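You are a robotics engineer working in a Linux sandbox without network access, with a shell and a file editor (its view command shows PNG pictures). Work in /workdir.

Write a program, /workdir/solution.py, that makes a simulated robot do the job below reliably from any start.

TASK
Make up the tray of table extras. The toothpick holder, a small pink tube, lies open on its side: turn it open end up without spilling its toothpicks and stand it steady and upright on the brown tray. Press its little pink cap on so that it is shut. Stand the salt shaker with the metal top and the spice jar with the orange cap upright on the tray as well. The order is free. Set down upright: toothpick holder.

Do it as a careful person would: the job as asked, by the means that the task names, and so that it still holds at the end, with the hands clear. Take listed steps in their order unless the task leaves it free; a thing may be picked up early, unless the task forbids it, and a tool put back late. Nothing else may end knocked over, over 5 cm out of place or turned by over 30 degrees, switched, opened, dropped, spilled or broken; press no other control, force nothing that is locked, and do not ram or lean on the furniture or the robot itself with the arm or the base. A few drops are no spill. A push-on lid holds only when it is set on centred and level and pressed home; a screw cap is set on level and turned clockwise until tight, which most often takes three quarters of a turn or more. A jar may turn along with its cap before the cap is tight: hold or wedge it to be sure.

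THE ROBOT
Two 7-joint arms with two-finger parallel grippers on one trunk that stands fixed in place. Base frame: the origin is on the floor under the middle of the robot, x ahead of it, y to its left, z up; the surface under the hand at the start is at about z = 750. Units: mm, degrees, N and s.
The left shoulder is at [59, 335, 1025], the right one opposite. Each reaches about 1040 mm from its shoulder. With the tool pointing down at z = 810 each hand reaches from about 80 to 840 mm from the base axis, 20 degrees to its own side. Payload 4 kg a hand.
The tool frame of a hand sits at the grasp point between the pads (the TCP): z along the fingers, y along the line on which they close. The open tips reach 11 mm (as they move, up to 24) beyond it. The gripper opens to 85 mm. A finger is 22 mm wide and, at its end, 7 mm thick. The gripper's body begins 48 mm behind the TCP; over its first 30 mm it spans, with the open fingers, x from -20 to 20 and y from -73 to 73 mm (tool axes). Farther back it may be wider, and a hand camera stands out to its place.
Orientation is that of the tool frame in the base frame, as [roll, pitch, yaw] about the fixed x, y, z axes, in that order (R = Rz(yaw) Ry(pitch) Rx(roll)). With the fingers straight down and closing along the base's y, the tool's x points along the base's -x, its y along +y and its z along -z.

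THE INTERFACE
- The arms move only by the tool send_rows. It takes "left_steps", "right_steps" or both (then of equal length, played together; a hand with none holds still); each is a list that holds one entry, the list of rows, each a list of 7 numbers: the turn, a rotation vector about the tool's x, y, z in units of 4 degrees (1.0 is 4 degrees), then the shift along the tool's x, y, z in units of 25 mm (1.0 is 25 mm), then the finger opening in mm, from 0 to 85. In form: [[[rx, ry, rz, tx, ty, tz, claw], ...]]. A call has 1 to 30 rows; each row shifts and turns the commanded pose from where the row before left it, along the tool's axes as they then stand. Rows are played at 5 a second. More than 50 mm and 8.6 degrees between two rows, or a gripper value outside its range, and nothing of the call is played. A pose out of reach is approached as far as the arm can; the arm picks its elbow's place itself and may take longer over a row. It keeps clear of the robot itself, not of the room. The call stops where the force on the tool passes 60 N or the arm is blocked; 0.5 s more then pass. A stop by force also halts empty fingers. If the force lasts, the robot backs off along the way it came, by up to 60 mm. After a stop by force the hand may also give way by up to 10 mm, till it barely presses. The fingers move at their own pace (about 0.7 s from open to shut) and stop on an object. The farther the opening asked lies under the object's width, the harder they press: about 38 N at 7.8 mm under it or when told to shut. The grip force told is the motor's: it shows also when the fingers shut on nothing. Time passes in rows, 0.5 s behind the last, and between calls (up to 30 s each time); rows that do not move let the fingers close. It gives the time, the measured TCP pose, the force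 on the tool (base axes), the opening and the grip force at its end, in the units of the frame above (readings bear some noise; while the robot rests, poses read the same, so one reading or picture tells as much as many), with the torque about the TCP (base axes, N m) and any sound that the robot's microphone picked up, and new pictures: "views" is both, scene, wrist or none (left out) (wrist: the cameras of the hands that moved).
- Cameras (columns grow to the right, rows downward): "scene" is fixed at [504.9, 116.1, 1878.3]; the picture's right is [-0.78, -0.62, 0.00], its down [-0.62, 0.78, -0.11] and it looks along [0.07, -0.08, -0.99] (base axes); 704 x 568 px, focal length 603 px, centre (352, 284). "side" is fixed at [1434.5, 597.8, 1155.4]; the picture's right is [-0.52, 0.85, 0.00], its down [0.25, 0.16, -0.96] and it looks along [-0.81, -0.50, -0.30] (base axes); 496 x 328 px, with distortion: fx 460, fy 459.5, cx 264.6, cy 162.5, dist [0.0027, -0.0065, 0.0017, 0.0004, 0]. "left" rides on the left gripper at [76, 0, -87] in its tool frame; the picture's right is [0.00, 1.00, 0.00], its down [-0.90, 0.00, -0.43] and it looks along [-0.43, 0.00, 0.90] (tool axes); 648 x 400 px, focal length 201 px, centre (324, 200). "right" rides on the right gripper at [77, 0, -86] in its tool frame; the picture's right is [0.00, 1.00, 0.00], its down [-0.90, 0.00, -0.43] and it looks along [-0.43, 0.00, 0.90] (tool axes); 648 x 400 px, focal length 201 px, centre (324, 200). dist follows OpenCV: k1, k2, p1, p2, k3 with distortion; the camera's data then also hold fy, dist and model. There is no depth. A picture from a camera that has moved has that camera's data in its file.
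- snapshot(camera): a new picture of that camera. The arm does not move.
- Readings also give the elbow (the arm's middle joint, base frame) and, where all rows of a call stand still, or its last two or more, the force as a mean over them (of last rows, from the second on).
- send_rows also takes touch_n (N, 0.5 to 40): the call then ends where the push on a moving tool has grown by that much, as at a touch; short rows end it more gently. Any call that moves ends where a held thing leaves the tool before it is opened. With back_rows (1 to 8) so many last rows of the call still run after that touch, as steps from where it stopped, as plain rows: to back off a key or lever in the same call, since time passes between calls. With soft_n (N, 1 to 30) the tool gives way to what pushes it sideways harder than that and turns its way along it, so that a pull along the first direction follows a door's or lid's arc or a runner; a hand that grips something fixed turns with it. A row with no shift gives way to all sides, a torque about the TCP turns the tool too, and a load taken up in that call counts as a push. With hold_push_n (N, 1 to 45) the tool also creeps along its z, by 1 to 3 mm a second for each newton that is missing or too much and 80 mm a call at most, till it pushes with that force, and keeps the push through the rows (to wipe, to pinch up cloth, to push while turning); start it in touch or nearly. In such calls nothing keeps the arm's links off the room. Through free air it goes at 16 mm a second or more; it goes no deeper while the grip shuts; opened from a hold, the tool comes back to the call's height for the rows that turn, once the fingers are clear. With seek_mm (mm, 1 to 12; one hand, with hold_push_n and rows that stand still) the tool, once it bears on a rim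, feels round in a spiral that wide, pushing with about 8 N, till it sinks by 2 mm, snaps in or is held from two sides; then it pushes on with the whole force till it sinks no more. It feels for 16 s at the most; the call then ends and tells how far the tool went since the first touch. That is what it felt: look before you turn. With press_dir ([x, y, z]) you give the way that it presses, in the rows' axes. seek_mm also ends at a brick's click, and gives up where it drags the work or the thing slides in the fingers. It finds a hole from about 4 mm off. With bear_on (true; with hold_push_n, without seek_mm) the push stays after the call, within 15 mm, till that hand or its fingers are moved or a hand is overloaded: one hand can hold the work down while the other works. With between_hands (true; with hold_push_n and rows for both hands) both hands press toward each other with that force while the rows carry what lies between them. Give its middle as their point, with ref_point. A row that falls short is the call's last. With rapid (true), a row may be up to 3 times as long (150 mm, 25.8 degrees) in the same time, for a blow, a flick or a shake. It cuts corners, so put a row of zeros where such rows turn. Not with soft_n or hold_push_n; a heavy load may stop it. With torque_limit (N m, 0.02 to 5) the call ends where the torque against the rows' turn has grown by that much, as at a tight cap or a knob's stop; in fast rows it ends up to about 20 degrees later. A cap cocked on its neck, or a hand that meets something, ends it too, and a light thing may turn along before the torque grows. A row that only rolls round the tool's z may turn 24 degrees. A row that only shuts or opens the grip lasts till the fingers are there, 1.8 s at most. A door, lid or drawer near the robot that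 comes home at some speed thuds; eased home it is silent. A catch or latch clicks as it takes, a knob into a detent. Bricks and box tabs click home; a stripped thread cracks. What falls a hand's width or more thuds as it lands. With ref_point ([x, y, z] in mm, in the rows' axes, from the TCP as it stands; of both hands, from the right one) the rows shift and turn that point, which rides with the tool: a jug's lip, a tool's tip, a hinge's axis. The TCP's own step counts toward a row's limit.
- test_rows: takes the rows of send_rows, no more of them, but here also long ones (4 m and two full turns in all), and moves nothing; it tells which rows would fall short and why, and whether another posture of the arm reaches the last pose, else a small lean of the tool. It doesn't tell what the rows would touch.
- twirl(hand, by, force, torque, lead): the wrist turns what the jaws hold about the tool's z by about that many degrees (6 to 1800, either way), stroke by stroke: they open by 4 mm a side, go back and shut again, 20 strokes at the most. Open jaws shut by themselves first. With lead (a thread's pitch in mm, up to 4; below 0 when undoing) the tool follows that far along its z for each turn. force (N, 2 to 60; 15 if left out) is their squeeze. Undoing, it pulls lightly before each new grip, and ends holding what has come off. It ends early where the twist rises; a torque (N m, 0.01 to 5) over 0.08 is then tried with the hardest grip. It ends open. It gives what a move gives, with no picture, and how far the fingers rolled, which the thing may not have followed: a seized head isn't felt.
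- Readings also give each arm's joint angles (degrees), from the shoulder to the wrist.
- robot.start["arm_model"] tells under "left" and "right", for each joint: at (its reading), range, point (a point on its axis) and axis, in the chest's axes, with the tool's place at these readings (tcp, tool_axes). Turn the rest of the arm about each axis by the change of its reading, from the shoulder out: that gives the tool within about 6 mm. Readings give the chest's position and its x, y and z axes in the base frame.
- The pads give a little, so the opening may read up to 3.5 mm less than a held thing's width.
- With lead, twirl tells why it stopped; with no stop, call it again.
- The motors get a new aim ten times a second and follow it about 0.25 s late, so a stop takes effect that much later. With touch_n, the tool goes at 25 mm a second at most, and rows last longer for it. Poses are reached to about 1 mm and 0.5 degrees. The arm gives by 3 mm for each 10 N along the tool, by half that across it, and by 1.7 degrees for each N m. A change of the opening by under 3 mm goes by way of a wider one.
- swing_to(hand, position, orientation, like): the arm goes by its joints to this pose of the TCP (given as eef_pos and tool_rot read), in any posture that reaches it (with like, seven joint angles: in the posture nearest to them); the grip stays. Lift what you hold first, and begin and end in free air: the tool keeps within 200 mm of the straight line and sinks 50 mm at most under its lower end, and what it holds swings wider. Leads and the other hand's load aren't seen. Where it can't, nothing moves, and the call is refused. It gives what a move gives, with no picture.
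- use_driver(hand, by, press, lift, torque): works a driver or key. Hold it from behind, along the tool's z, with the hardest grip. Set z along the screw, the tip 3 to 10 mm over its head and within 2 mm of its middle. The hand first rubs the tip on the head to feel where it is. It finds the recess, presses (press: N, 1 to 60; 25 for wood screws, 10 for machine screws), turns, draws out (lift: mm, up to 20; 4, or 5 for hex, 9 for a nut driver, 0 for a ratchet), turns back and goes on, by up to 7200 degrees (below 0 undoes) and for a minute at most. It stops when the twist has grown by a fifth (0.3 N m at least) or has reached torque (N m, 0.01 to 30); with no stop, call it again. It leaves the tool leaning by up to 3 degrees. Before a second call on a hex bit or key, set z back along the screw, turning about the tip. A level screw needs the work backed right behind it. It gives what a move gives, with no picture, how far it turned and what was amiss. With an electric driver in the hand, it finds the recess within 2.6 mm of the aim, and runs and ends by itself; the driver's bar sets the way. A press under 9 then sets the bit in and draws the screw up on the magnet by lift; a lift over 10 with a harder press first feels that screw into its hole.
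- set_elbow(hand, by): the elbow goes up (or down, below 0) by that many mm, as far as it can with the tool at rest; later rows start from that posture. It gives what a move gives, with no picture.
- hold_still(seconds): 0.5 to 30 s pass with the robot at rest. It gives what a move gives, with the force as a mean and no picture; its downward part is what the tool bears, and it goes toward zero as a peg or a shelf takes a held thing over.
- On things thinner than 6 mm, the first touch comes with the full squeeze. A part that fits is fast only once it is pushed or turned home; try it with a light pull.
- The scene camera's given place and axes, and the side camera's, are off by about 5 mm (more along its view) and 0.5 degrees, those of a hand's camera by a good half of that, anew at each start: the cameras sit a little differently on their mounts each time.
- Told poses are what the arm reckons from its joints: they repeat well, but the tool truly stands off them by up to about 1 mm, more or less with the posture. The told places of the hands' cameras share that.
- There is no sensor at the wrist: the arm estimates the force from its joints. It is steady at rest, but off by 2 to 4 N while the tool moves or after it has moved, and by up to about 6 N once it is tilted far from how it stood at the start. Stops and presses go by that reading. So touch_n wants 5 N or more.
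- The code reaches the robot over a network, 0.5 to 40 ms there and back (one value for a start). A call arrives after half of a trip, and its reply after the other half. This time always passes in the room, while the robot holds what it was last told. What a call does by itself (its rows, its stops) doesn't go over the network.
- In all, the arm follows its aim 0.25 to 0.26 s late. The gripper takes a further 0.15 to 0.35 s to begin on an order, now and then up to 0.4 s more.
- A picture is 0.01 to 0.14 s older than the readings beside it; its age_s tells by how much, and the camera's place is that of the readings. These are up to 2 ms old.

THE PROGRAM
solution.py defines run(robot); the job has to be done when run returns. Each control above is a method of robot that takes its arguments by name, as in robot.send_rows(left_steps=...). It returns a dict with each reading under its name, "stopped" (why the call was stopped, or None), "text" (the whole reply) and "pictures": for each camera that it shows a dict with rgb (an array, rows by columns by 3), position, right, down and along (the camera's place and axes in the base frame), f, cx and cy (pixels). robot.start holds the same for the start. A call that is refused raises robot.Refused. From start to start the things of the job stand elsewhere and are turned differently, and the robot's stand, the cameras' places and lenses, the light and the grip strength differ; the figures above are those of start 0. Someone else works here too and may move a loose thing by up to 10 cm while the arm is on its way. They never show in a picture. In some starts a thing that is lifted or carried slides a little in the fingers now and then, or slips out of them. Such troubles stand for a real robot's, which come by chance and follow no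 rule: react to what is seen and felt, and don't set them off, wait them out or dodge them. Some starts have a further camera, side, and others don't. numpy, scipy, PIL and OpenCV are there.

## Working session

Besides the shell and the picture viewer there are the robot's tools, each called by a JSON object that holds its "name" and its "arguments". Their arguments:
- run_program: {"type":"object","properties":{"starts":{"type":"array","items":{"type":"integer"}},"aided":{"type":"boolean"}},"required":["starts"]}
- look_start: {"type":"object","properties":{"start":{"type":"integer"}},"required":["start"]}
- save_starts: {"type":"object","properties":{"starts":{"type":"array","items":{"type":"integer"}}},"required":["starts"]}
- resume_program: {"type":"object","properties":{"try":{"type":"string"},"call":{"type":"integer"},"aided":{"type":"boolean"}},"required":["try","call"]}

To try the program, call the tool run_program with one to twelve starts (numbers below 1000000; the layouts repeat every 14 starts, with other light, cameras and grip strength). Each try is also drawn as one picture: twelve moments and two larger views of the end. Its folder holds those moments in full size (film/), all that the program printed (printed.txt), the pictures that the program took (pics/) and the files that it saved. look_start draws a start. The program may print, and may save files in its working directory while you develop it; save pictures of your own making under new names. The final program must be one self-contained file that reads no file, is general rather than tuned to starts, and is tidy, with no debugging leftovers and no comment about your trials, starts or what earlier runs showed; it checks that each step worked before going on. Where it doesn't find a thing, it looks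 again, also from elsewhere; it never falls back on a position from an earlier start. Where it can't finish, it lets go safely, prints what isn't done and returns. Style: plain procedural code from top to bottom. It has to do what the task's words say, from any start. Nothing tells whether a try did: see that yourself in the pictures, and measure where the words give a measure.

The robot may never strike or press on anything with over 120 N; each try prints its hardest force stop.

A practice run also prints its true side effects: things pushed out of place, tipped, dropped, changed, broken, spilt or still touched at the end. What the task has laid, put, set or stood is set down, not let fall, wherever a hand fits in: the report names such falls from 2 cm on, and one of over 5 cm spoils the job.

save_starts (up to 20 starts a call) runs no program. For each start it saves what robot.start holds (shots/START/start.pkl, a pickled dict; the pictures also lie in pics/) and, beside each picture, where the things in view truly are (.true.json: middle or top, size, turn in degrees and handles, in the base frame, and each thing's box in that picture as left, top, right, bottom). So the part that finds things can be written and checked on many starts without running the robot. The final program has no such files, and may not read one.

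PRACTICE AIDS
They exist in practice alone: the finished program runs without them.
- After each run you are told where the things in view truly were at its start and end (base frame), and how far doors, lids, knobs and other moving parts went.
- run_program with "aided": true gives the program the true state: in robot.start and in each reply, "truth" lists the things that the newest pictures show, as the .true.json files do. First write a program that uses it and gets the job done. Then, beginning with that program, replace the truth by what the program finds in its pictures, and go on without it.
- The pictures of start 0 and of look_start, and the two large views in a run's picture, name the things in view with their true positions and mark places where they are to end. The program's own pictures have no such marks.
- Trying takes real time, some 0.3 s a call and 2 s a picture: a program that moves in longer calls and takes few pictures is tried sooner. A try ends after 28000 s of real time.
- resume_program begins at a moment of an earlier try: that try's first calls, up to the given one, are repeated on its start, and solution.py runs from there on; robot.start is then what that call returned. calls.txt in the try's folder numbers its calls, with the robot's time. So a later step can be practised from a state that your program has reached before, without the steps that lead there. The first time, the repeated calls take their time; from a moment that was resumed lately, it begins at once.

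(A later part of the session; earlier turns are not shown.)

View /workdir/v/m.png

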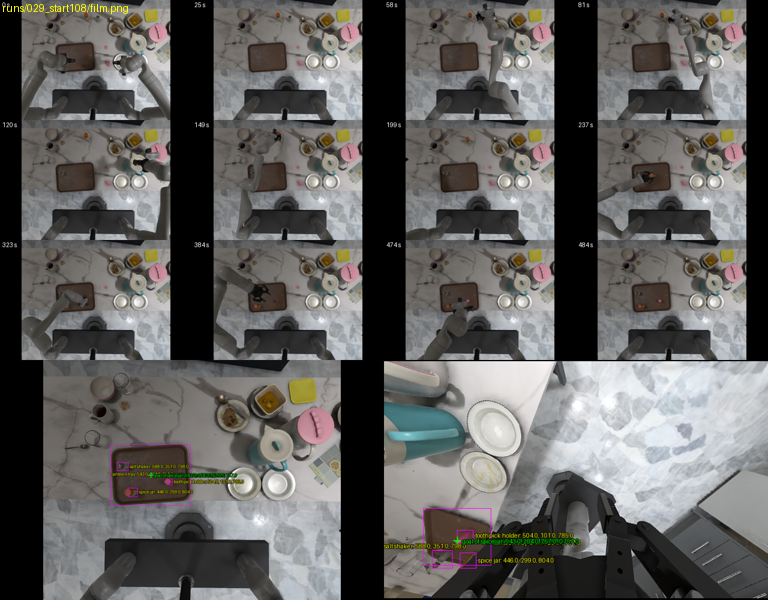

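```bash
cd /workdir; ls; cat mk.sh; wc -l src/*; cat src/a_head.py src/b_see.py
```

```text
an.sh
base.py
crops.py
data.py
dev.py
e1.py
e2.py
e3.py
e4.py
e5.py
e6.py
e7.py
e8.py
e9.py
ed1.py
ed2.py
ed3.py
ed4.py
ed5.py
kin.py
lg.sh
lib.py
mk.sh
mont.py
mot.py
pics
pr.sh
runs
shots
solution.py
src
src_v1
src_v2
src_v3
start0
starts
summ.py
t1.py
t10.py
t11.py
t12.py
t13.py
t14.py
t15.py
t16.py
t17.py
t18.py
t19.py
t2.py
t20.py
t21.py
t22.py
t23.py
t24.py
t25.py
t26.py
t27.py
t28.py
t29.py
t3.py
t4.py
t5.py
t6.py
t7.py
t8.py
t9.py
v
world.pkl
x1.py
x2.py
x3.py
x4.py
#!/bin/bash
# mk.sh [final]
cat src/*.py > solution.py; [ "$1" = final ] || cat dev.py >> solution.py; python -m pyflakes solution.py 2>/dev/null; python -c "import ast;ast.parse(open('solution.py').read())"; wc -l solution.py
  129 src/a_head.py
  267 src/b_see.py
  254 src/c_arm.py
  552 src/d_steps.py
 1202 total
"""Make up the tray of table extras.

The salt shaker and the spice jar are stood on the tray.  The toothpick holder is laid on the tray,
gripped again at a slant and turned open end up, and its cap is pressed on.

Lengths are in mm and angles in degrees.  A pose is (x, y, z, yaw, lean): the fingers close along a
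level line, the hand camera is on the side that yaw points to, and lean tips the fingers from straight
down toward that side.  A thing is a dict: "at" (x, y), "lying", and "heading", which for a lying
thing points from its top to its foot.
"""
import itertools
import re

import cv2
import numpy as np
from scipy.optimize import least_squares
from scipy.spatial.transform import Rotation

SALT, SPICE, HOLDER, CAP = "salt shaker", "spice jar", "toothpick holder", "holder cap"
NAMES = (SALT, SPICE, HOLDER, CAP)
HANDS = ("left", "right")

TABLE, TRAY_FLOOR, TRAY_RIM = 750.0, 754.0, 772.0
TRAY_HALF = np.array([215.0, 160.0])
WORKSPACE = np.array([[130.0, -620.0], [1130.0, 620.0]])
LENGTH = {SALT: 88.0, SPICE: 100.0, HOLDER: 62.0, CAP: 11.0}
RADIUS = {SALT: 21.0, SPICE: 21.5, HOLDER: 14.5, CAP: 14.5}
# Rings (height over the foot, half width) round the part of each thing that has its telltale colour.
RINGS = {SPICE: [(83, 19.7), (99, 19.7), (100, 18.7)],
         HOLDER: [(0, 13.7), (1.5, 14.5), (62, 14.5)],
         CAP: [(0, 12), (3, 14.5), (9.5, 14.5), (11, 13)]}
CAP_SEAT = 59.0
DOME_HEIGHT, DOME_RADIUS = 78.0, 16.0

OPENING = {SALT: 65.0, SPICE: 65.0, HOLDER: 50.0, CAP: 45.0}
GRIP_HEIGHT = {SALT: 44.0, SPICE: 64.0, HOLDER: 45.0}
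FINGER_REACH, FINGER_HALF_WIDTH = 23.6, 11.0
HOVER, CRUISE = 895.0, 1100.0
SHOULDER = {"left": np.array([59.0, 335.0, 1025.0]), "right": np.array([59.0, -335.0, 1025.0])}
PARKED = np.array([-60.0, 0, 0, 90, 0, 90, 0])
WRIST_LENGTH = 309.0
CAMERA_PLACE = np.array([76.0, 0.0, -87.0])
UP = np.array([0.0, 0.0, 1.0])

job = {}
random = np.random.default_rng(0)


# ---------------------------------------------------------------- geometry

def wrap(angle, period=360):
    return (np.asarray(angle) + period / 2) % period - period / 2


def toward(angle):
    """Level unit vector(s) at this bearing."""
    return np.stack([np.cos(np.radians(angle)), np.sin(np.radians(angle))], -1)


def bearing(vector):
    return np.degrees(np.arctan2(vector[..., 1], vector[..., 0]))


def size_of(vector):
    return np.linalg.norm(vector, axis=-1)


def axes_of(pose):
    """The tool's axes, as columns, at the pose(s)."""
    yaw, lean = np.radians(pose[..., 3]), np.radians(pose[..., 4])
    c, s, cl, sl = np.cos(yaw), np.sin(yaw), np.cos(lean), np.sin(lean)
    return np.stack([np.stack([c * cl, s * cl, sl], -1), np.stack([s, -c, 0 * c], -1),
                     np.stack([c * sl, s * sl, -cl], -1)], -1)


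def changed(pose, up=0.0, back=0.0, lean=0.0):
    """The pose(s) shifted up, drawn back along the fingers and leant further."""
    result = np.array(pose, float)
    result[..., :3] -= back * axes_of(result)[..., 2]
    result[..., 2] += up
    result[..., 4] += lean
    return result


def at_height(pose, height):
    return changed(pose, up=height - pose[..., 2])


def inside_tray(point):
    """How far the point(s) lie inside the tray's outer edge; below 0 when outside."""
    tray = job["tray"]
    offset = np.asarray(point)[..., :2] - tray["at"]
    over = np.abs(offset @ toward([tray["heading"], tray["heading"] + 90]).T) - (TRAY_HALF - 35)
    return 35 - size_of(np.maximum(over, 0)) - np.minimum(over.max(-1), 0)


def ground_at(point):
    return np.where(inside_tray(point) > 0, TRAY_FLOOR, TABLE) if "tray" in job else TABLE


def in_workspace(point):
    return bool(np.all(point[:2] > WORKSPACE[0]) and np.all(point[:2] < WORKSPACE[1]))


def placed(name, thing, local):
    """Base-frame places of points given in a thing's own frame, whose z runs from its foot to its top."""
    ahead, aside = np.pad(toward([thing["heading"], thing["heading"] + 90]), ((0, 0), (0, 1)))
    origin = np.array([*thing["at"], ground_at(thing["at"]) + thing.get("rise", 0)])
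    if thing["lying"]:
        return origin + UP * RADIUS[name] + ahead * LENGTH[name] / 2 + local @ np.array([UP, aside, -ahead])
    return origin + local @ np.array([ahead, aside, UP])


def ring_points(rings, square=False):
    """Points on circles, or on squares with rounded corners."""
    unit = toward(np.arange(0, 360, 7.5))
    if square:
        unit = unit / (np.abs(unit) ** 3.6).sum(1, keepdims=True) ** (1 / 3.6)
    return np.vstack([np.column_stack([unit * half, np.full(len(unit), height)]) for height, half in rings])


def coloured_part(name):
    """Points round the coloured part of a thing, in its own frame."""
    rings = RINGS[name]
    if name == HOLDER and job["shut"]:
        rings = rings + [(CAP_SEAT + height, half) for height, half in RINGS[CAP]]
    return ring_points(rings, square=name != SPICE)


# ---------------------------------------------------------------- pictures

def camera_axes(picture):
    return np.array([picture["right"], picture["down"], picture["along"]])


def developed(camera, picture):
    """The picture with its camera's colour cast and mounting error taken out."""
    image = picture["rgb"].astype(np.float32) / 255
    if camera not in job["white"]:
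        hsv = cv2.cvtColor(image, cv2.COLOR_RGB2HSV)
        grey = (hsv[..., 1] < 0.3) & (hsv[..., 2] > np.percentile(hsv[..., 2], 40))
        job["white"][camera] = np.median(image[grey], 0)
    position = picture["position"] + job["mount offset"].get(camera, np.zeros(3)) @ camera_axes(picture)
    return dict(picture, camera=camera, position=position, image=image * 0.5 / job["white"][camera])


def look(camera):
    return developed(camera, job["robot"].snapshot(camera=camera)["pictures"][camera])


def project(picture, points):
    offset = points - picture["position"]
    depth = np.maximum(offset @ picture["along"], 1)
    return np.stack([picture["cx"] + picture["f"] * (offset @ picture["right"]) / depth,
                     picture["cy"] + picture["f"] * (offset @ picture["down"]) / depth], -1)


def back_project(picture, pixels, height):
    """Where the rays through the pixel(s) meet this height."""
    slopes = (pixels - [picture["cx"], picture["cy"]]) / picture["f"]
    rays = picture["along"] + slopes @ camera_axes(picture)[:2]
    reach = (height - picture["position"][2]) / np.minimum(rays[..., 2:], -1e-3)
    return (picture["position"] + rays * reach)[..., :2]


def sample(picture, image, points):
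    """The image's values at a two-dimensional array of points, and which of them are in view."""
    pixels = project(picture, points).astype(np.float32)
    in_view = np.all((pixels > 3) & (pixels < np.array(image.shape[1::-1]) - 4), -1)
    return cv2.remap(image, pixels, None, cv2.INTER_LINEAR, borderMode=cv2.BORDER_REPLICATE), in_view


def level_grid(low, high, height, step):
    x, y = np.meshgrid(np.arange(low[0], high[0], step), np.arange(low[1], high[1], step), indexing="ij")
    return np.stack([x, y, np.full_like(x, height)], -1)


def disc(radius):
    return cv2.getStructuringElement(cv2.MORPH_ELLIPSE, (2 * int(radius) + 1,) * 2)


def colour_mask(image, colour):
    hue, saturation, value = cv2.split(cv2.cvtColor(image, cv2.COLOR_RGB2HSV))
    if colour == "pink":
        excess = (image[..., 0] + image[..., 2] - 2 * image[..., 1]) / (image.sum(-1) + 0.08)
        mask = (excess > 0.16) & (hue > 300) & (hue < 358)
    elif colour == "orange":
        mask = (hue > 8) & (hue < 27.5) & (saturation > 0.55) & (value > 0.15)
    elif colour in ("deep orange", "glossy orange"):
        mask = (hue > 8) & (hue < 25.5) & (saturation > 0.65) & (value > 0.12)
        if colour == "glossy orange":
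            mask |= (hue > 3) & (hue < 25) & (saturation > np.interp(value, [0.33, 0.4, 0.5, 0.7], [1, 0.42, 0.3, 0.15]))
    else:
        mask = (hue > 5) & (hue < 38) & (saturation > 0.15) & (saturation < 0.6) & (value > 0.07) & (value < 0.4)
    return mask.astype(np.uint8)


def outlines(picture, colour):
    """Convex outlines, in pixels, of the patches of this colour."""
    fine = cv2.resize(cv2.GaussianBlur(picture["image"], (0, 0), 0.6), None, fx=3, fy=3)
    mask = cv2.morphologyEx(colour_mask(fine, colour), cv2.MORPH_OPEN, disc(2 if colour == "pink" else 7))
    contours = cv2.findContours(mask, cv2.RETR_EXTERNAL, cv2.CHAIN_APPROX_SIMPLE)[0]
    hulls = [cv2.convexHull(contour)[:, 0] for contour in contours if cv2.contourArea(contour) > 250]
    return [(hull - 1) / 3 for hull in hulls if np.all((hull > 0) & (hull < np.array(mask.shape[::-1]) - 1))]


def fit_outline(name, guess, views, free_height=False):
    """Move a thing till its silhouette matches the outline in each (picture, outline); "misfit" is what remains."""
    local = coloured_part(name)
    normals = toward(np.arange(0, 360, 15)).T
    start = np.array([*guess["at"], guess["heading"], guess.get("rise", 0), 0.0])

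    def moved(values):
        return dict(guess, at=values[:2], heading=values[2], rise=values[3])

    def gaps(values):
        points = placed(name, moved(values), local)
        found = []
        for picture, outline in views:
            scale = (points.mean(0) - picture["position"]) @ picture["along"] / picture["f"]
            gap = (outline @ normals).max(0) - (project(picture, points) @ normals).max(0)
            found.append((gap - values[4]) * scale)
        return np.concatenate([*found, (values - start)[2:] * [0.003, 0.05 if free_height else 5, 1]])

    fit = least_squares(gaps, start, loss="soft_l1", f_scale=0.7, max_nfev=25)
    return dict(moved(fit.x), misfit=np.sqrt(np.mean(fit.fun ** 2)))


def jar_shows(picture, jar):
    """How well, from 0 to 1, the yellow spice and the white label show where they should if the jar lies like this."""
    bands = placed(SPICE, jar, ring_points([(height, 19) for height in (8, 14, 20, 56, 62, 68)])).reshape(2, -1, 3)
    hue, saturation, value = cv2.split(cv2.cvtColor(sample(picture, picture["image"], bands)[0], cv2.COLOR_RGB2HSV))
    yellow, white = (hue > 26) & (hue < 55) & (saturation > 0.55), (saturation < 0.3) & (value > 0.42)
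    return min(1, (yellow | white)[0].mean() / 0.5, yellow[1].mean() / 0.5)


def best_fit(name, picture, outline):
    """The thing, standing or lying, that explains this outline best."""
    fits = [dict(misfit=np.inf)]
    middle = np.mean([height for height, _ in RINGS[name]])
    for lying in (False, True):
        patch = back_project(picture, outline, TABLE + (RADIUS[name] if lying else middle))
        centre, sides, angle = cv2.minAreaRect(patch.astype(np.float32))
        if in_workspace(np.array(centre)) and 8 < min(sides) and 24 < max(sides) < 190:
            for heading in angle + np.arange(0, 360 if name == SPICE else 180, 90) if lying else (0, 45):
                at = centre + lying * (middle - LENGTH[name] / 2) * toward(heading)
                fits.append(fit_outline(name, dict(at=at, heading=heading, lying=lying), [(picture, outline)]))
                if lying and name == SPICE:
                    fits[-1]["misfit"] += 1.0 - 1.35 * jar_shows(picture, fits[-1])
    return min(fits, key=lambda fit: fit["misfit"])


def likenesses(name, picture, known=None):
    """What looks like this thing in the picture, or in its part near the known place; the best match comes first."""
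    if name == SALT:
        bounds = (known["at"] - 160, known["at"] + 160) if known else WORKSPACE
        if known and not known["lying"] and picture["camera"] != "scene":
            found = standing_shakers(picture, *bounds) or lying_shakers(picture, *bounds)
        else:
            found = lying_shakers(picture, *bounds) or standing_shakers(picture, *bounds)
    else:
        found = []
        for colour in ("orange", "deep orange", "glossy orange") if name == SPICE else ("pink",):
            for outline in outlines(picture, colour):
                fit = best_fit(name, picture, outline)
                rival = {HOLDER: CAP, CAP: HOLDER}.get(name)
                if fit["misfit"] < 2.2 and not (rival and best_fit(rival, picture, outline)["misfit"] < fit["misfit"]):
                    found.append(fit)
    if known:
        found = [thing for thing in found if size_of(thing["at"] - known["at"]) < 130]
    elif picture["camera"] != "scene":
        steep = 1.2 * (picture["position"][2] - TABLE)
        found = [thing for thing in found if size_of(thing["at"] - picture["position"][:2]) < steep]
    return sorted(found, key=lambda thing: thing["misfit"])


def view_from_above(picture, low, high, height, step):
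    """The picture laid flat at a height: its grid, what is in view, the brightness, its slope, and the tint."""
    grid = level_grid(low, high, height, step)
    blur = 0.45 * picture["f"] * step / (picture["position"][2] - height)
    view, in_view = sample(picture, cv2.GaussianBlur(picture["image"], (0, 0), max(blur, 0.3)), grid)
    shade = np.log(view.mean(-1) + 0.05)
    slope = np.stack(np.gradient(cv2.GaussianBlur(shade, (0, 0), 0.8)), -1)
    return grid, in_view, shade, slope, -np.diff(np.log(view + 0.05))


def mean_over(values, region):
    return cv2.filter2D(values, -1, region / region.sum())


def edge_facing(slope, angle):
    return np.abs(slope @ np.float32(toward(angle))) - np.abs(slope @ np.float32(toward(angle + 90)))


def peaks(score, least, radius):
    return map(tuple, np.argwhere((score == cv2.dilate(score, disc(radius))) & (score > least)))


def standing_shakers(picture, low, high):
    """Places that look like the salt shaker's top: a glinting, colourless disc of its size at its height."""
    step = 1.5
    grid, in_view, shade, slope, tints = view_from_above(picture, low, high, TABLE + DOME_HEIGHT, step)
    rims, middle = [], disc(11 / step)
    for angle in range(0, 360, 15):
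        edge = edge_facing(slope, angle)
        shifts = [-np.round(toward(angle) * (DOME_RADIUS + extra) / step).astype(int) for extra in (-1.5, 0, 1.5)]
        rims.append(np.max([np.roll(edge, shift, (0, 1)) for shift in shifts], 0))
    rim = cv2.GaussianBlur(np.clip(np.array(rims) / 0.1, -0.5, 1).mean(0), (0, 0), 0.7)
    glint = cv2.dilate(shade - cv2.medianBlur(shade, 5), disc(9 / step))
    grain = mean_over(np.abs(shade - cv2.GaussianBlur(shade, (0, 0), 1.5)), middle)
    tint = np.abs(mean_over(tints, middle) - [0.05, 0.13]).sum(-1)
    score = (rim + 0.3 * np.minimum(glint / 0.5, 1) + 0.3 * np.minimum(grain / 0.06, 1) - tint
             - 0.3 * np.maximum(np.abs(mean_over(shade, middle) - np.log(0.28)) - 0.3, 0))
    if "tray" in job:
        score += (inside_tray(grid) > 35) * np.maximum(0.3 - 3 * tint, 0)
    return [dict(at=grid[peak][:2], heading=0.0, lying=False, misfit=1.6 - score[peak])
            for peak in peaks(score * in_view, 1.05, 20 / step)]


def lying_shakers(picture, low, high):
    """Places that look like the salt shaker on its side: an even white body, a dark neck and a glinting top."""
    step = 2.5
    grid, in_view, shade, slope, tints = view_from_above(picture, low, high, TRAY_FLOOR + RADIUS[SALT], step)
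    grain = np.abs(shade - cv2.GaussianBlur(shade, (0, 0), 1.5))
    flaws = 2 * size_of(slope) + np.abs(tints).sum(-1) + np.maximum(np.log(0.33) - shade, 0)
    black = mean_over(np.float32(shade < np.log(0.15)), disc(40 / step))
    cells = level_grid((-50, -50), (51, 51), 0, step)[..., :2]
    headings, scores = np.arange(0, 360, 7.5), []
    for heading in headings:
        along, across = cells @ toward(heading), cells @ toward(heading + 90)
        foot, body, shoulder, neck, top = ((np.abs(along - middle) < half) & (np.abs(across) < 11)
                                           for middle, half in ((42, 2), (14, 19), (-12, 2), (-20, 5), (-34, 6)))
        crosswise, lengthwise = (np.clip(cv2.dilate(edge_facing(slope, heading + turn), disc(1)) / 0.09, -1, 1)
                                 for turn in (0, 90))
        edges = [mean_over(lengthwise, (np.abs(along - 6) < 32) & (np.abs(side * across - 17.5 - along / 16) < 1.5))
                 for side in (-1, 1)] + [mean_over(crosswise, foot), mean_over(crosswise, shoulder)]
        contrast = np.minimum(mean_over(shade, body) - mean_over(shade, neck), 0.6)
        scores.append(0.4 * np.min(edges, 0) + 0.4 * np.mean(edges, 0) + 0.6 * contrast
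                      + 4 * np.minimum(mean_over(grain, top), 0.1) - mean_over(flaws, body) - 2 * black)
    best, score = np.argmax(scores, 0), np.max(scores, 0) * in_view
    if picture["camera"] == "scene":
        first_shade = view_from_above(job["first scene"], low, high, TRAY_FLOOR + RADIUS[SALT], step)[2]
        score *= mean_over(np.abs(shade - first_shade), disc(40 / step)) > 0.1
    return [dict(at=grid[peak][:2], heading=headings[best[peak]], lying=True, misfit=1.6 - score[peak])
            for peak in peaks(score, 1.18, 30 / step)]


def find_tray(picture):
    """The tray as the rectangle of its size that is most brown inside and least brown around, or None."""
    step = 5.0
    grid = level_grid(WORKSPACE[0] - 200, WORKSPACE[1] + 200, TRAY_RIM - 4, step)
    brown = colour_mask(cv2.GaussianBlur(picture["image"], (0, 0), 2), "brown").astype(np.float32)
    view, in_view = sample(picture, brown, grid)
    view = (view - 0.4) * in_view
    cells = level_grid((-300, -300), (301, 301), 0, step)[..., :2]
    best = dict(score=0.0)
    for heading in np.arange(0, 180, 2.0):
        over = (np.abs(cells @ toward([heading, heading + 90]).T) - TRAY_HALF).max(-1)
        kernel = (over < 0) * (1 + 2.0 * (over > -30)) - 3.0 * ((over >= 0) & (over < 30))
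        scores = cv2.filter2D(view, -1, kernel / (0.6 * kernel[kernel > 0].sum() - 0.4 * kernel[kernel < 0].sum()))
        index = np.unravel_index(scores.argmax(), scores.shape)
        if scores[index] > best["score"]:
            best = dict(at=grid[index][:2], heading=heading, score=scores[index])
    return best if best["score"] > 0.35 else None


def mouth_shade(picture, holder):
    """Brightness of the holder's top end where an open mouth is dark, as a share of that where it is light."""
    top = LENGTH[HOLDER]
    if holder["lying"]:
        regions = level_grid((2, -9), (10, 10), top, 1.0), level_grid((-9, -7), (-2, 8), top, 1.0)
    else:
        regions = level_grid((-4, -4), (5, 5), top + 4, 1.0), ring_points([(top + 2, 13)], square=True)[None]
    dark, light = (sample(picture, picture["image"][..., 0], placed(HOLDER, holder, local))[0] for local in regions)
    return np.percentile(dark, 20) / np.median(light)


def clutter_map(picture):
    """Per pixel, how much of its surroundings shows something else than bare table, tray or the job's things."""
    pixels_per_mm = picture["f"] / (picture["position"][2] - TABLE)
    image = cv2.GaussianBlur(picture["image"], (0, 0), 0.8)
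    shade = np.log(image.mean(-1) + 0.05)
    lines = (np.abs(shade - cv2.medianBlur(shade, 5)) > 0.06) | (np.hypot(*np.gradient(shade)) > 0.09)
    vivid = cv2.cvtColor(image + 0.03, cv2.COLOR_RGB2HSV)[..., 1] > 0.28
    mask = cv2.morphologyEx((lines | vivid).astype(np.uint8), cv2.MORPH_CLOSE, disc(15 * pixels_per_mm))
    tray = job["tray"]
    corners = tray["at"] + np.array(list(itertools.product(*zip(-TRAY_HALF - 12, TRAY_HALF + 12)))) @ toward(
        [tray["heading"], tray["heading"] + 90])
    known = [np.column_stack([corners, np.full(4, TRAY_RIM - 10)])]
    for name, thing in job["things"].items():
        known.append(placed(name, thing, ring_points([(-8, RADIUS[name] + 12), (LENGTH[name] + 8, RADIUS[name] + 12)])))
    for points in known:
        cv2.fillConvexPoly(mask, cv2.convexHull(project(picture, points).astype(np.int32)), 0)
    return cv2.GaussianBlur(mask.astype(np.float32), (0, 0), 9 * pixels_per_mm)
```

```bash
cd /workdir; cat src/c_arm.py
```

```text
# ---------------------------------------------------------------- moving the arms

def reading(hand, name):
    return np.array(job["now"][f"{hand}_{name}"], float)


def tool_axes(hand):
    return Rotation.from_euler("xyz", reading(hand, "tool_rot"), degrees=True).as_matrix()


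def pose_of(hand):
    axes = tool_axes(hand)
    angles = np.arctan2([axes[0, 1], axes[2, 0]], [-axes[1, 1], -axes[2, 2]])
    return np.concatenate([reading(hand, "eef_pos"), np.degrees(angles)])


def forward(hand, postures):
    """For each row of joint angles: the TCP, the tool's axes, and a point on and the axis of each joint."""
    start = job["robot"].start
    model = start["arm_model"][hand]
    turn = np.tile(np.transpose(start["chest axes"]), (len(postures), 1, 1))
    shift = np.array(start["chest position"])
    points, axes = [], []
    for point, axis, change in zip(model["point"], model["axis"], np.radians(postures - model["at"]).T):
        points.append(turn @ point + shift)
        axes.append(turn @ axis)
        turn = turn @ Rotation.from_rotvec(np.outer(change, axis)).as_matrix()
        shift = points[-1] - turn @ point
    return turn @ model["tcp"] + shift, turn @ np.transpose(model["tool_axes"]), np.stack(points, 1), np.stack(axes, 1)


def follow(hand, postures, poses, rounds):
    """The postures that reach the poses with the least joint motion, what they miss by, and the elbow's height."""
    for _ in range(rounds):
        tcp, turn, points, axes = forward(hand, postures)
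        jacobian = np.concatenate([np.cross(axes, tcp[:, None] - points) / WRIST_LENGTH, axes], 2)
        error = np.hstack([(poses[:, :3] - tcp) / WRIST_LENGTH,
                           Rotation.from_matrix(axes_of(poses) @ turn.transpose(0, 2, 1)).as_rotvec()])
        damped = jacobian.transpose(0, 2, 1) @ jacobian + 1e-3 * np.eye(6)
        step = (jacobian @ np.linalg.solve(damped, error[..., None]))[..., 0]
        postures = postures + np.degrees(step / np.maximum(1, 2 * np.abs(step).max(1, keepdims=True)))
    return postures, size_of(error) * WRIST_LENGTH, points[:, 3, 2]


def wrist_span(hand, pose):
    return changed(pose, back=WRIST_LENGTH)[..., :3] - SHOULDER[hand]


def raised(hand, pose):
    """The pose(s) at cruising height, drawn toward the shoulder as far as the arm's reach asks."""
    high = at_height(pose, CRUISE)
    span = wrist_span(hand, high)
    share = np.sqrt(680 ** 2 - span[..., 2] ** 2) / size_of(span[..., :2])
    high[..., :2] -= span[..., :2] * np.maximum(1 - share, 0)[..., None]
    return high


def send(hand, rows, **options):
    """Play rows and listen for the cap; true if they ran to their end."""
    try:
        job["now"] = job["robot"].send_rows(**{f"{hand}_steps": [rows]}, **options)
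    except job["robot"].Refused:
        return False
    job["heard"] += re.findall(r"\b(snap|pop)\b", job["now"]["text"])
    return not job["now"]["stopped"]


def set_fingers(hand, opening):
    job["opening"][hand] = opening
    send(hand, [[0.0] * 6 + [opening]])


def move(hand, *poses, step=25.0, **options):
    """Go through the poses along straight lines; true if the hand arrives."""
    last, axes, rows = pose_of(hand), tool_axes(hand), []
    for pose in poses:
        way = pose - last
        way[3] = wrap(way[3])
        count = int(max(size_of(way[:3]) / step, size_of(way[3:]) / 6)) + 1
        for share in np.arange(1, count + 1) / count:
            next_axes = axes_of(last + share * way)
            turn = Rotation.from_matrix(axes.T @ next_axes).as_rotvec(degrees=True)
            rows.append([*(turn / 4).tolist(), *(way[:3] @ axes / count / 25).tolist(), job["opening"][hand]])
            axes = next_axes
        last = pose
    if not all(send(hand, rows[first:first + 30], **options) for first in range(0, len(rows), 30)):
        return False
    if size_of(pose_of(hand)[:3] - last[:3]) > 2.5:
        job["now"] = job["robot"].hold_still(seconds=1.0)
    return size_of(pose_of(hand)[:3] - last[:3]) < 6


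def rise(hand):
    """Go straight up out of the things, and on to cruising height."""
    pose = pose_of(hand)
    if pose[2] < CRUISE - 10:
        clear = at_height(pose, max(pose[2], HOVER))
        move(hand, clear, raised(hand, clear))


def swing_once(hand, posture):
    """Go to a posture by the joints, or to one like it that keeps the hand high; false if that is refused."""
    while forward(hand, posture[None])[0][0, 2] < CRUISE - 10 and posture[1] > -60:
        posture[1] -= 3
    tcp, axes = forward(hand, posture[None])[:2]
    orientation = Rotation.from_matrix(axes[0]).as_euler("xyz", degrees=True)
    try:
        job["now"] = job["robot"].swing_to(hand=hand, position=tcp[0].tolist(), orientation=orientation.tolist(),
                                           like=posture.tolist())
    except job["robot"].Refused:
        return False
    return not job["now"]["stopped"]


def swing(hand, goal):
    """Take the arm in stages to a posture, or nearly, with the hand high over the table; true if it gets there."""
    rise(hand)
    start = reading(hand, "joint angles")
    stages = int(np.abs(goal - start).max() / 60) + 1
    for stage in range(1, stages + 1):
        there = any(swing_once(hand, start + (goal - start) * (stage - short) / stages) for short in (0, 0.2, 0.4))
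    return there


def park(hand):
    if np.abs(reading(hand, "joint angles") - PARKED).max() > 20:
        swing(hand, PARKED)


def enter(hand, posture, pose, opening):
    """Bring this hand in from above to the first pose of a path, with the other one out of the way."""
    park(HANDS[hand == "left"])
    if not swing(hand, posture):
        return False
    job["opening"][hand] = opening
    return move(hand, raised(hand, pose), pose)


# ---------------------------------------------------------------- choosing a path

def hand_balls(opening):
    """Balls (x, y, z, radius in the tool frame) that together cover the hand and the wrist."""
    half = opening / 2
    paired = np.array([[6, half + 3, 17, 5.5], [-6, half + 3, 17, 5.5], [0, half + 4, -3, 12], [0, half + 18, -30, 16],
                       [0, 52, -65, 18], [0, 18, -70, 22], [55, 22, -151, 30]])
    single = [[0, 0, -110, 40], [-45, 0, -100, 22], [81, 0, -100, 22], [0, 0, -160, 47], [0, 0, -230, 47],
              [0, 0, -WRIST_LENGTH, 55]]
    return np.vstack([paired, paired * [1, -1, 1, 1], single])


def thing_balls(name):
    """The centres of three balls, as thick as the thing, that fill it."""
    heights = np.linspace(RADIUS[name], max(LENGTH[name] - RADIUS[name], RADIUS[name]), 3)
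    return placed(name, job["things"][name], np.outer(heights, UP))


def stretches(paths):
    """For each stretch of the paths, poses close together along it."""
    for start, end in zip(paths.swapaxes(0, 1), paths.swapaxes(0, 1)[1:]):
        way = end - start
        count = int(max(size_of(way[:, :3]).max() / 35, size_of(way[:, 3:]).max() / 12)) + 1
        yield start[:, None] + way[:, None] * (np.arange(1, count + 1) / count)[:, None]


def crowding(paths, name):
    """A cost for each path from how near the hand, and the thing that it carries, pass to anything else."""
    balls = hand_balls(OPENING.get(name, 85))
    fingertips = balls[:, 2] > -10
    balls = np.tile(balls, (len(paths), 1, 1))
    if name:
        grips = paths[:, 2]
        body = thing_balls(name) - job["things"][name]["at"] @ np.eye(2, 3)
        body = (body - UP * grips[:, None, 2:3]) @ axes_of(grips)
        load = np.concatenate([body, np.full((len(paths), 3, 1), RADIUS[name])], 2)
    posts = [((0, 0), 45, 2000)] + [(SHOULDER[hand][:2], 60, 1080) for hand in HANDS]
    for other, thing in job["things"].items():
        if other != name and thing["lying"]:
            posts += [(ball[:2], RADIUS[other] + 4, ball[2] + RADIUS[other]) for ball in thing_balls(other)]
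        elif other != name:
            posts.append((thing["at"], RADIUS[other], TRAY_FLOOR + LENGTH[other]))
    gap, risk = np.full(len(paths), np.inf), np.zeros((len(paths), balls.shape[1] + 3))
    for index, poses in enumerate(stretches(paths)):
        parts = np.concatenate([balls, load], 1) if name and 2 <= index <= 5 else balls
        centres = poses[:, :, None, :3] + parts[:, None, :, :3] @ axes_of(poses).swapaxes(-1, -2)
        radii, heights = parts[0, :, 3], centres[..., 2]
        gaps = [np.hypot(np.maximum(size_of(centres[..., :2] - at) - radius, 0), np.maximum(heights - top, 0)) - radii
                for at, radius, top in posts]
        gaps.append(4 * (heights - radii - TRAY_FLOOR)[..., np.flatnonzero(~fingertips)])
        if "tray" in job:
            inside, above = inside_tray(centres), heights - TRAY_RIM
            gaps.append(4 * (np.max([-inside, above, 0.7 * (inside + above - 2)], 0) - radii))
            clutter, in_view = sample(job["scene"], job["clutter"], centres.reshape(len(paths), -1, 3))
            clutter = np.where(in_view, clutter, 0.2).reshape(heights.shape)
            odds = np.interp(heights - radii - TABLE, [30, 50, 100, 130, 260, 290], [1, 0.5, 0.4, 0.15, 0.1, 0])
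            risk[:, :len(radii)] = np.maximum(risk[:, :len(radii)], (clutter * odds).max(1))
        gap = np.min([gap] + [values.min((1, 2)) for values in gaps], 0)
    return np.where(gap > 4, (np.maximum(45 - gap, 0) / 10) ** 2 + 8 * risk.sum(1), np.inf)


def strain(hand, paths):
    """A cost for each path from how near the arm comes to its limits on it, and the best posture to begin it in."""
    wrists = ((0, 60), (0, -60), (90, 60), (-90, 60))
    seeds = np.array([[0, 30, swivel, 80, roll, bend, 0] for swivel in (-35, 0, 35) for roll, bend in wrists], float)
    count, paths = len(paths), np.repeat(paths, len(seeds), 0)
    seeds = np.tile(seeds, (count, 1))
    mirror = -np.sign(SHOULDER[hand][1])
    seeds[:, 0] = mirror * bearing(wrist_span(hand, paths[:, 0]))
    seeds[:, 6] = wrap(mirror * paths[:, 0, 3] - seeds[:, 0])
    first = postures = wrap(follow(hand, seeds, paths[:, 0], 15)[0])
    low, high = np.transpose(job["robot"].start["arm_model"][hand]["range"])
    cost = np.zeros(len(paths))
    for poses in np.concatenate(list(stretches(paths)), 1).swapaxes(0, 1):
        live = np.flatnonzero(np.isfinite(cost))
        if len(live) == 0:
            break
        postures = postures.copy()
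        postures[live], miss, elbow = follow(hand, postures[live], poses[live], 2)
        margin = np.minimum(postures[live] - low, high - postures[live]).min(1)
        here = ((np.maximum(35 - margin, 0) / 10) ** 2 + np.maximum(1200 - elbow, 0) / 60
                + np.maximum(20 - np.abs(postures[live, 5]), 0) / 10
                + np.maximum(postures[live, 0] - 45, 0) / 3)
        cost[live] = np.where((margin > 8) & (miss < 15) & (elbow > 1010), np.maximum(cost[live], here), np.inf)
    cost = (cost + np.abs(first[:, [2, 4]]).sum(1) / 150).reshape(count, -1)
    return cost.min(1), first.reshape(count, -1, 7)[np.arange(count), cost.argmin(1)]


def rated(paths, costs, name=None):
    """The paths that a hand can follow, best first, as (cost, index, hand, posture to begin in)."""
    ratings = []
    for hand in HANDS:
        reach = size_of(wrist_span(hand, paths))
        chosen = np.flatnonzero((reach.min(1) > 290) & (reach.max(1) < 724) & np.isfinite(costs))[:2000]
        if len(chosen) == 0:
            continue
        whole = paths[chosen]
        whole = np.concatenate([raised(hand, whole[:, :1]), whole, raised(hand, whole[:, -1:])], 1)
        cost = costs[chosen] + crowding(whole, name)
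        best = np.argsort(cost + np.maximum(reach[chosen].max(1) - 690, 0) / 10)[:200]
        best = best[np.isfinite(cost[best])]
        if len(best):
            more, postures = strain(hand, whole[best])
            ratings += zip(cost[best] + more, chosen[best], itertools.repeat(hand), postures)
    return sorted((rating for rating in ratings if np.isfinite(rating[0])), key=lambda rating: rating[0])


def begin_best(paths, costs, name=None):
    """Bring a hand to the first pose of the best of these paths; the hand and the path's index, or None."""
    ratings = rated(paths, costs, name)
    for _, index, hand, posture in ratings[:1] + ratings[len(ratings) // 4::len(ratings) // 3 + 1]:
        if enter(hand, posture, paths[index, 0], OPENING.get(name, 85.0)):
            return hand, index
    return None
```

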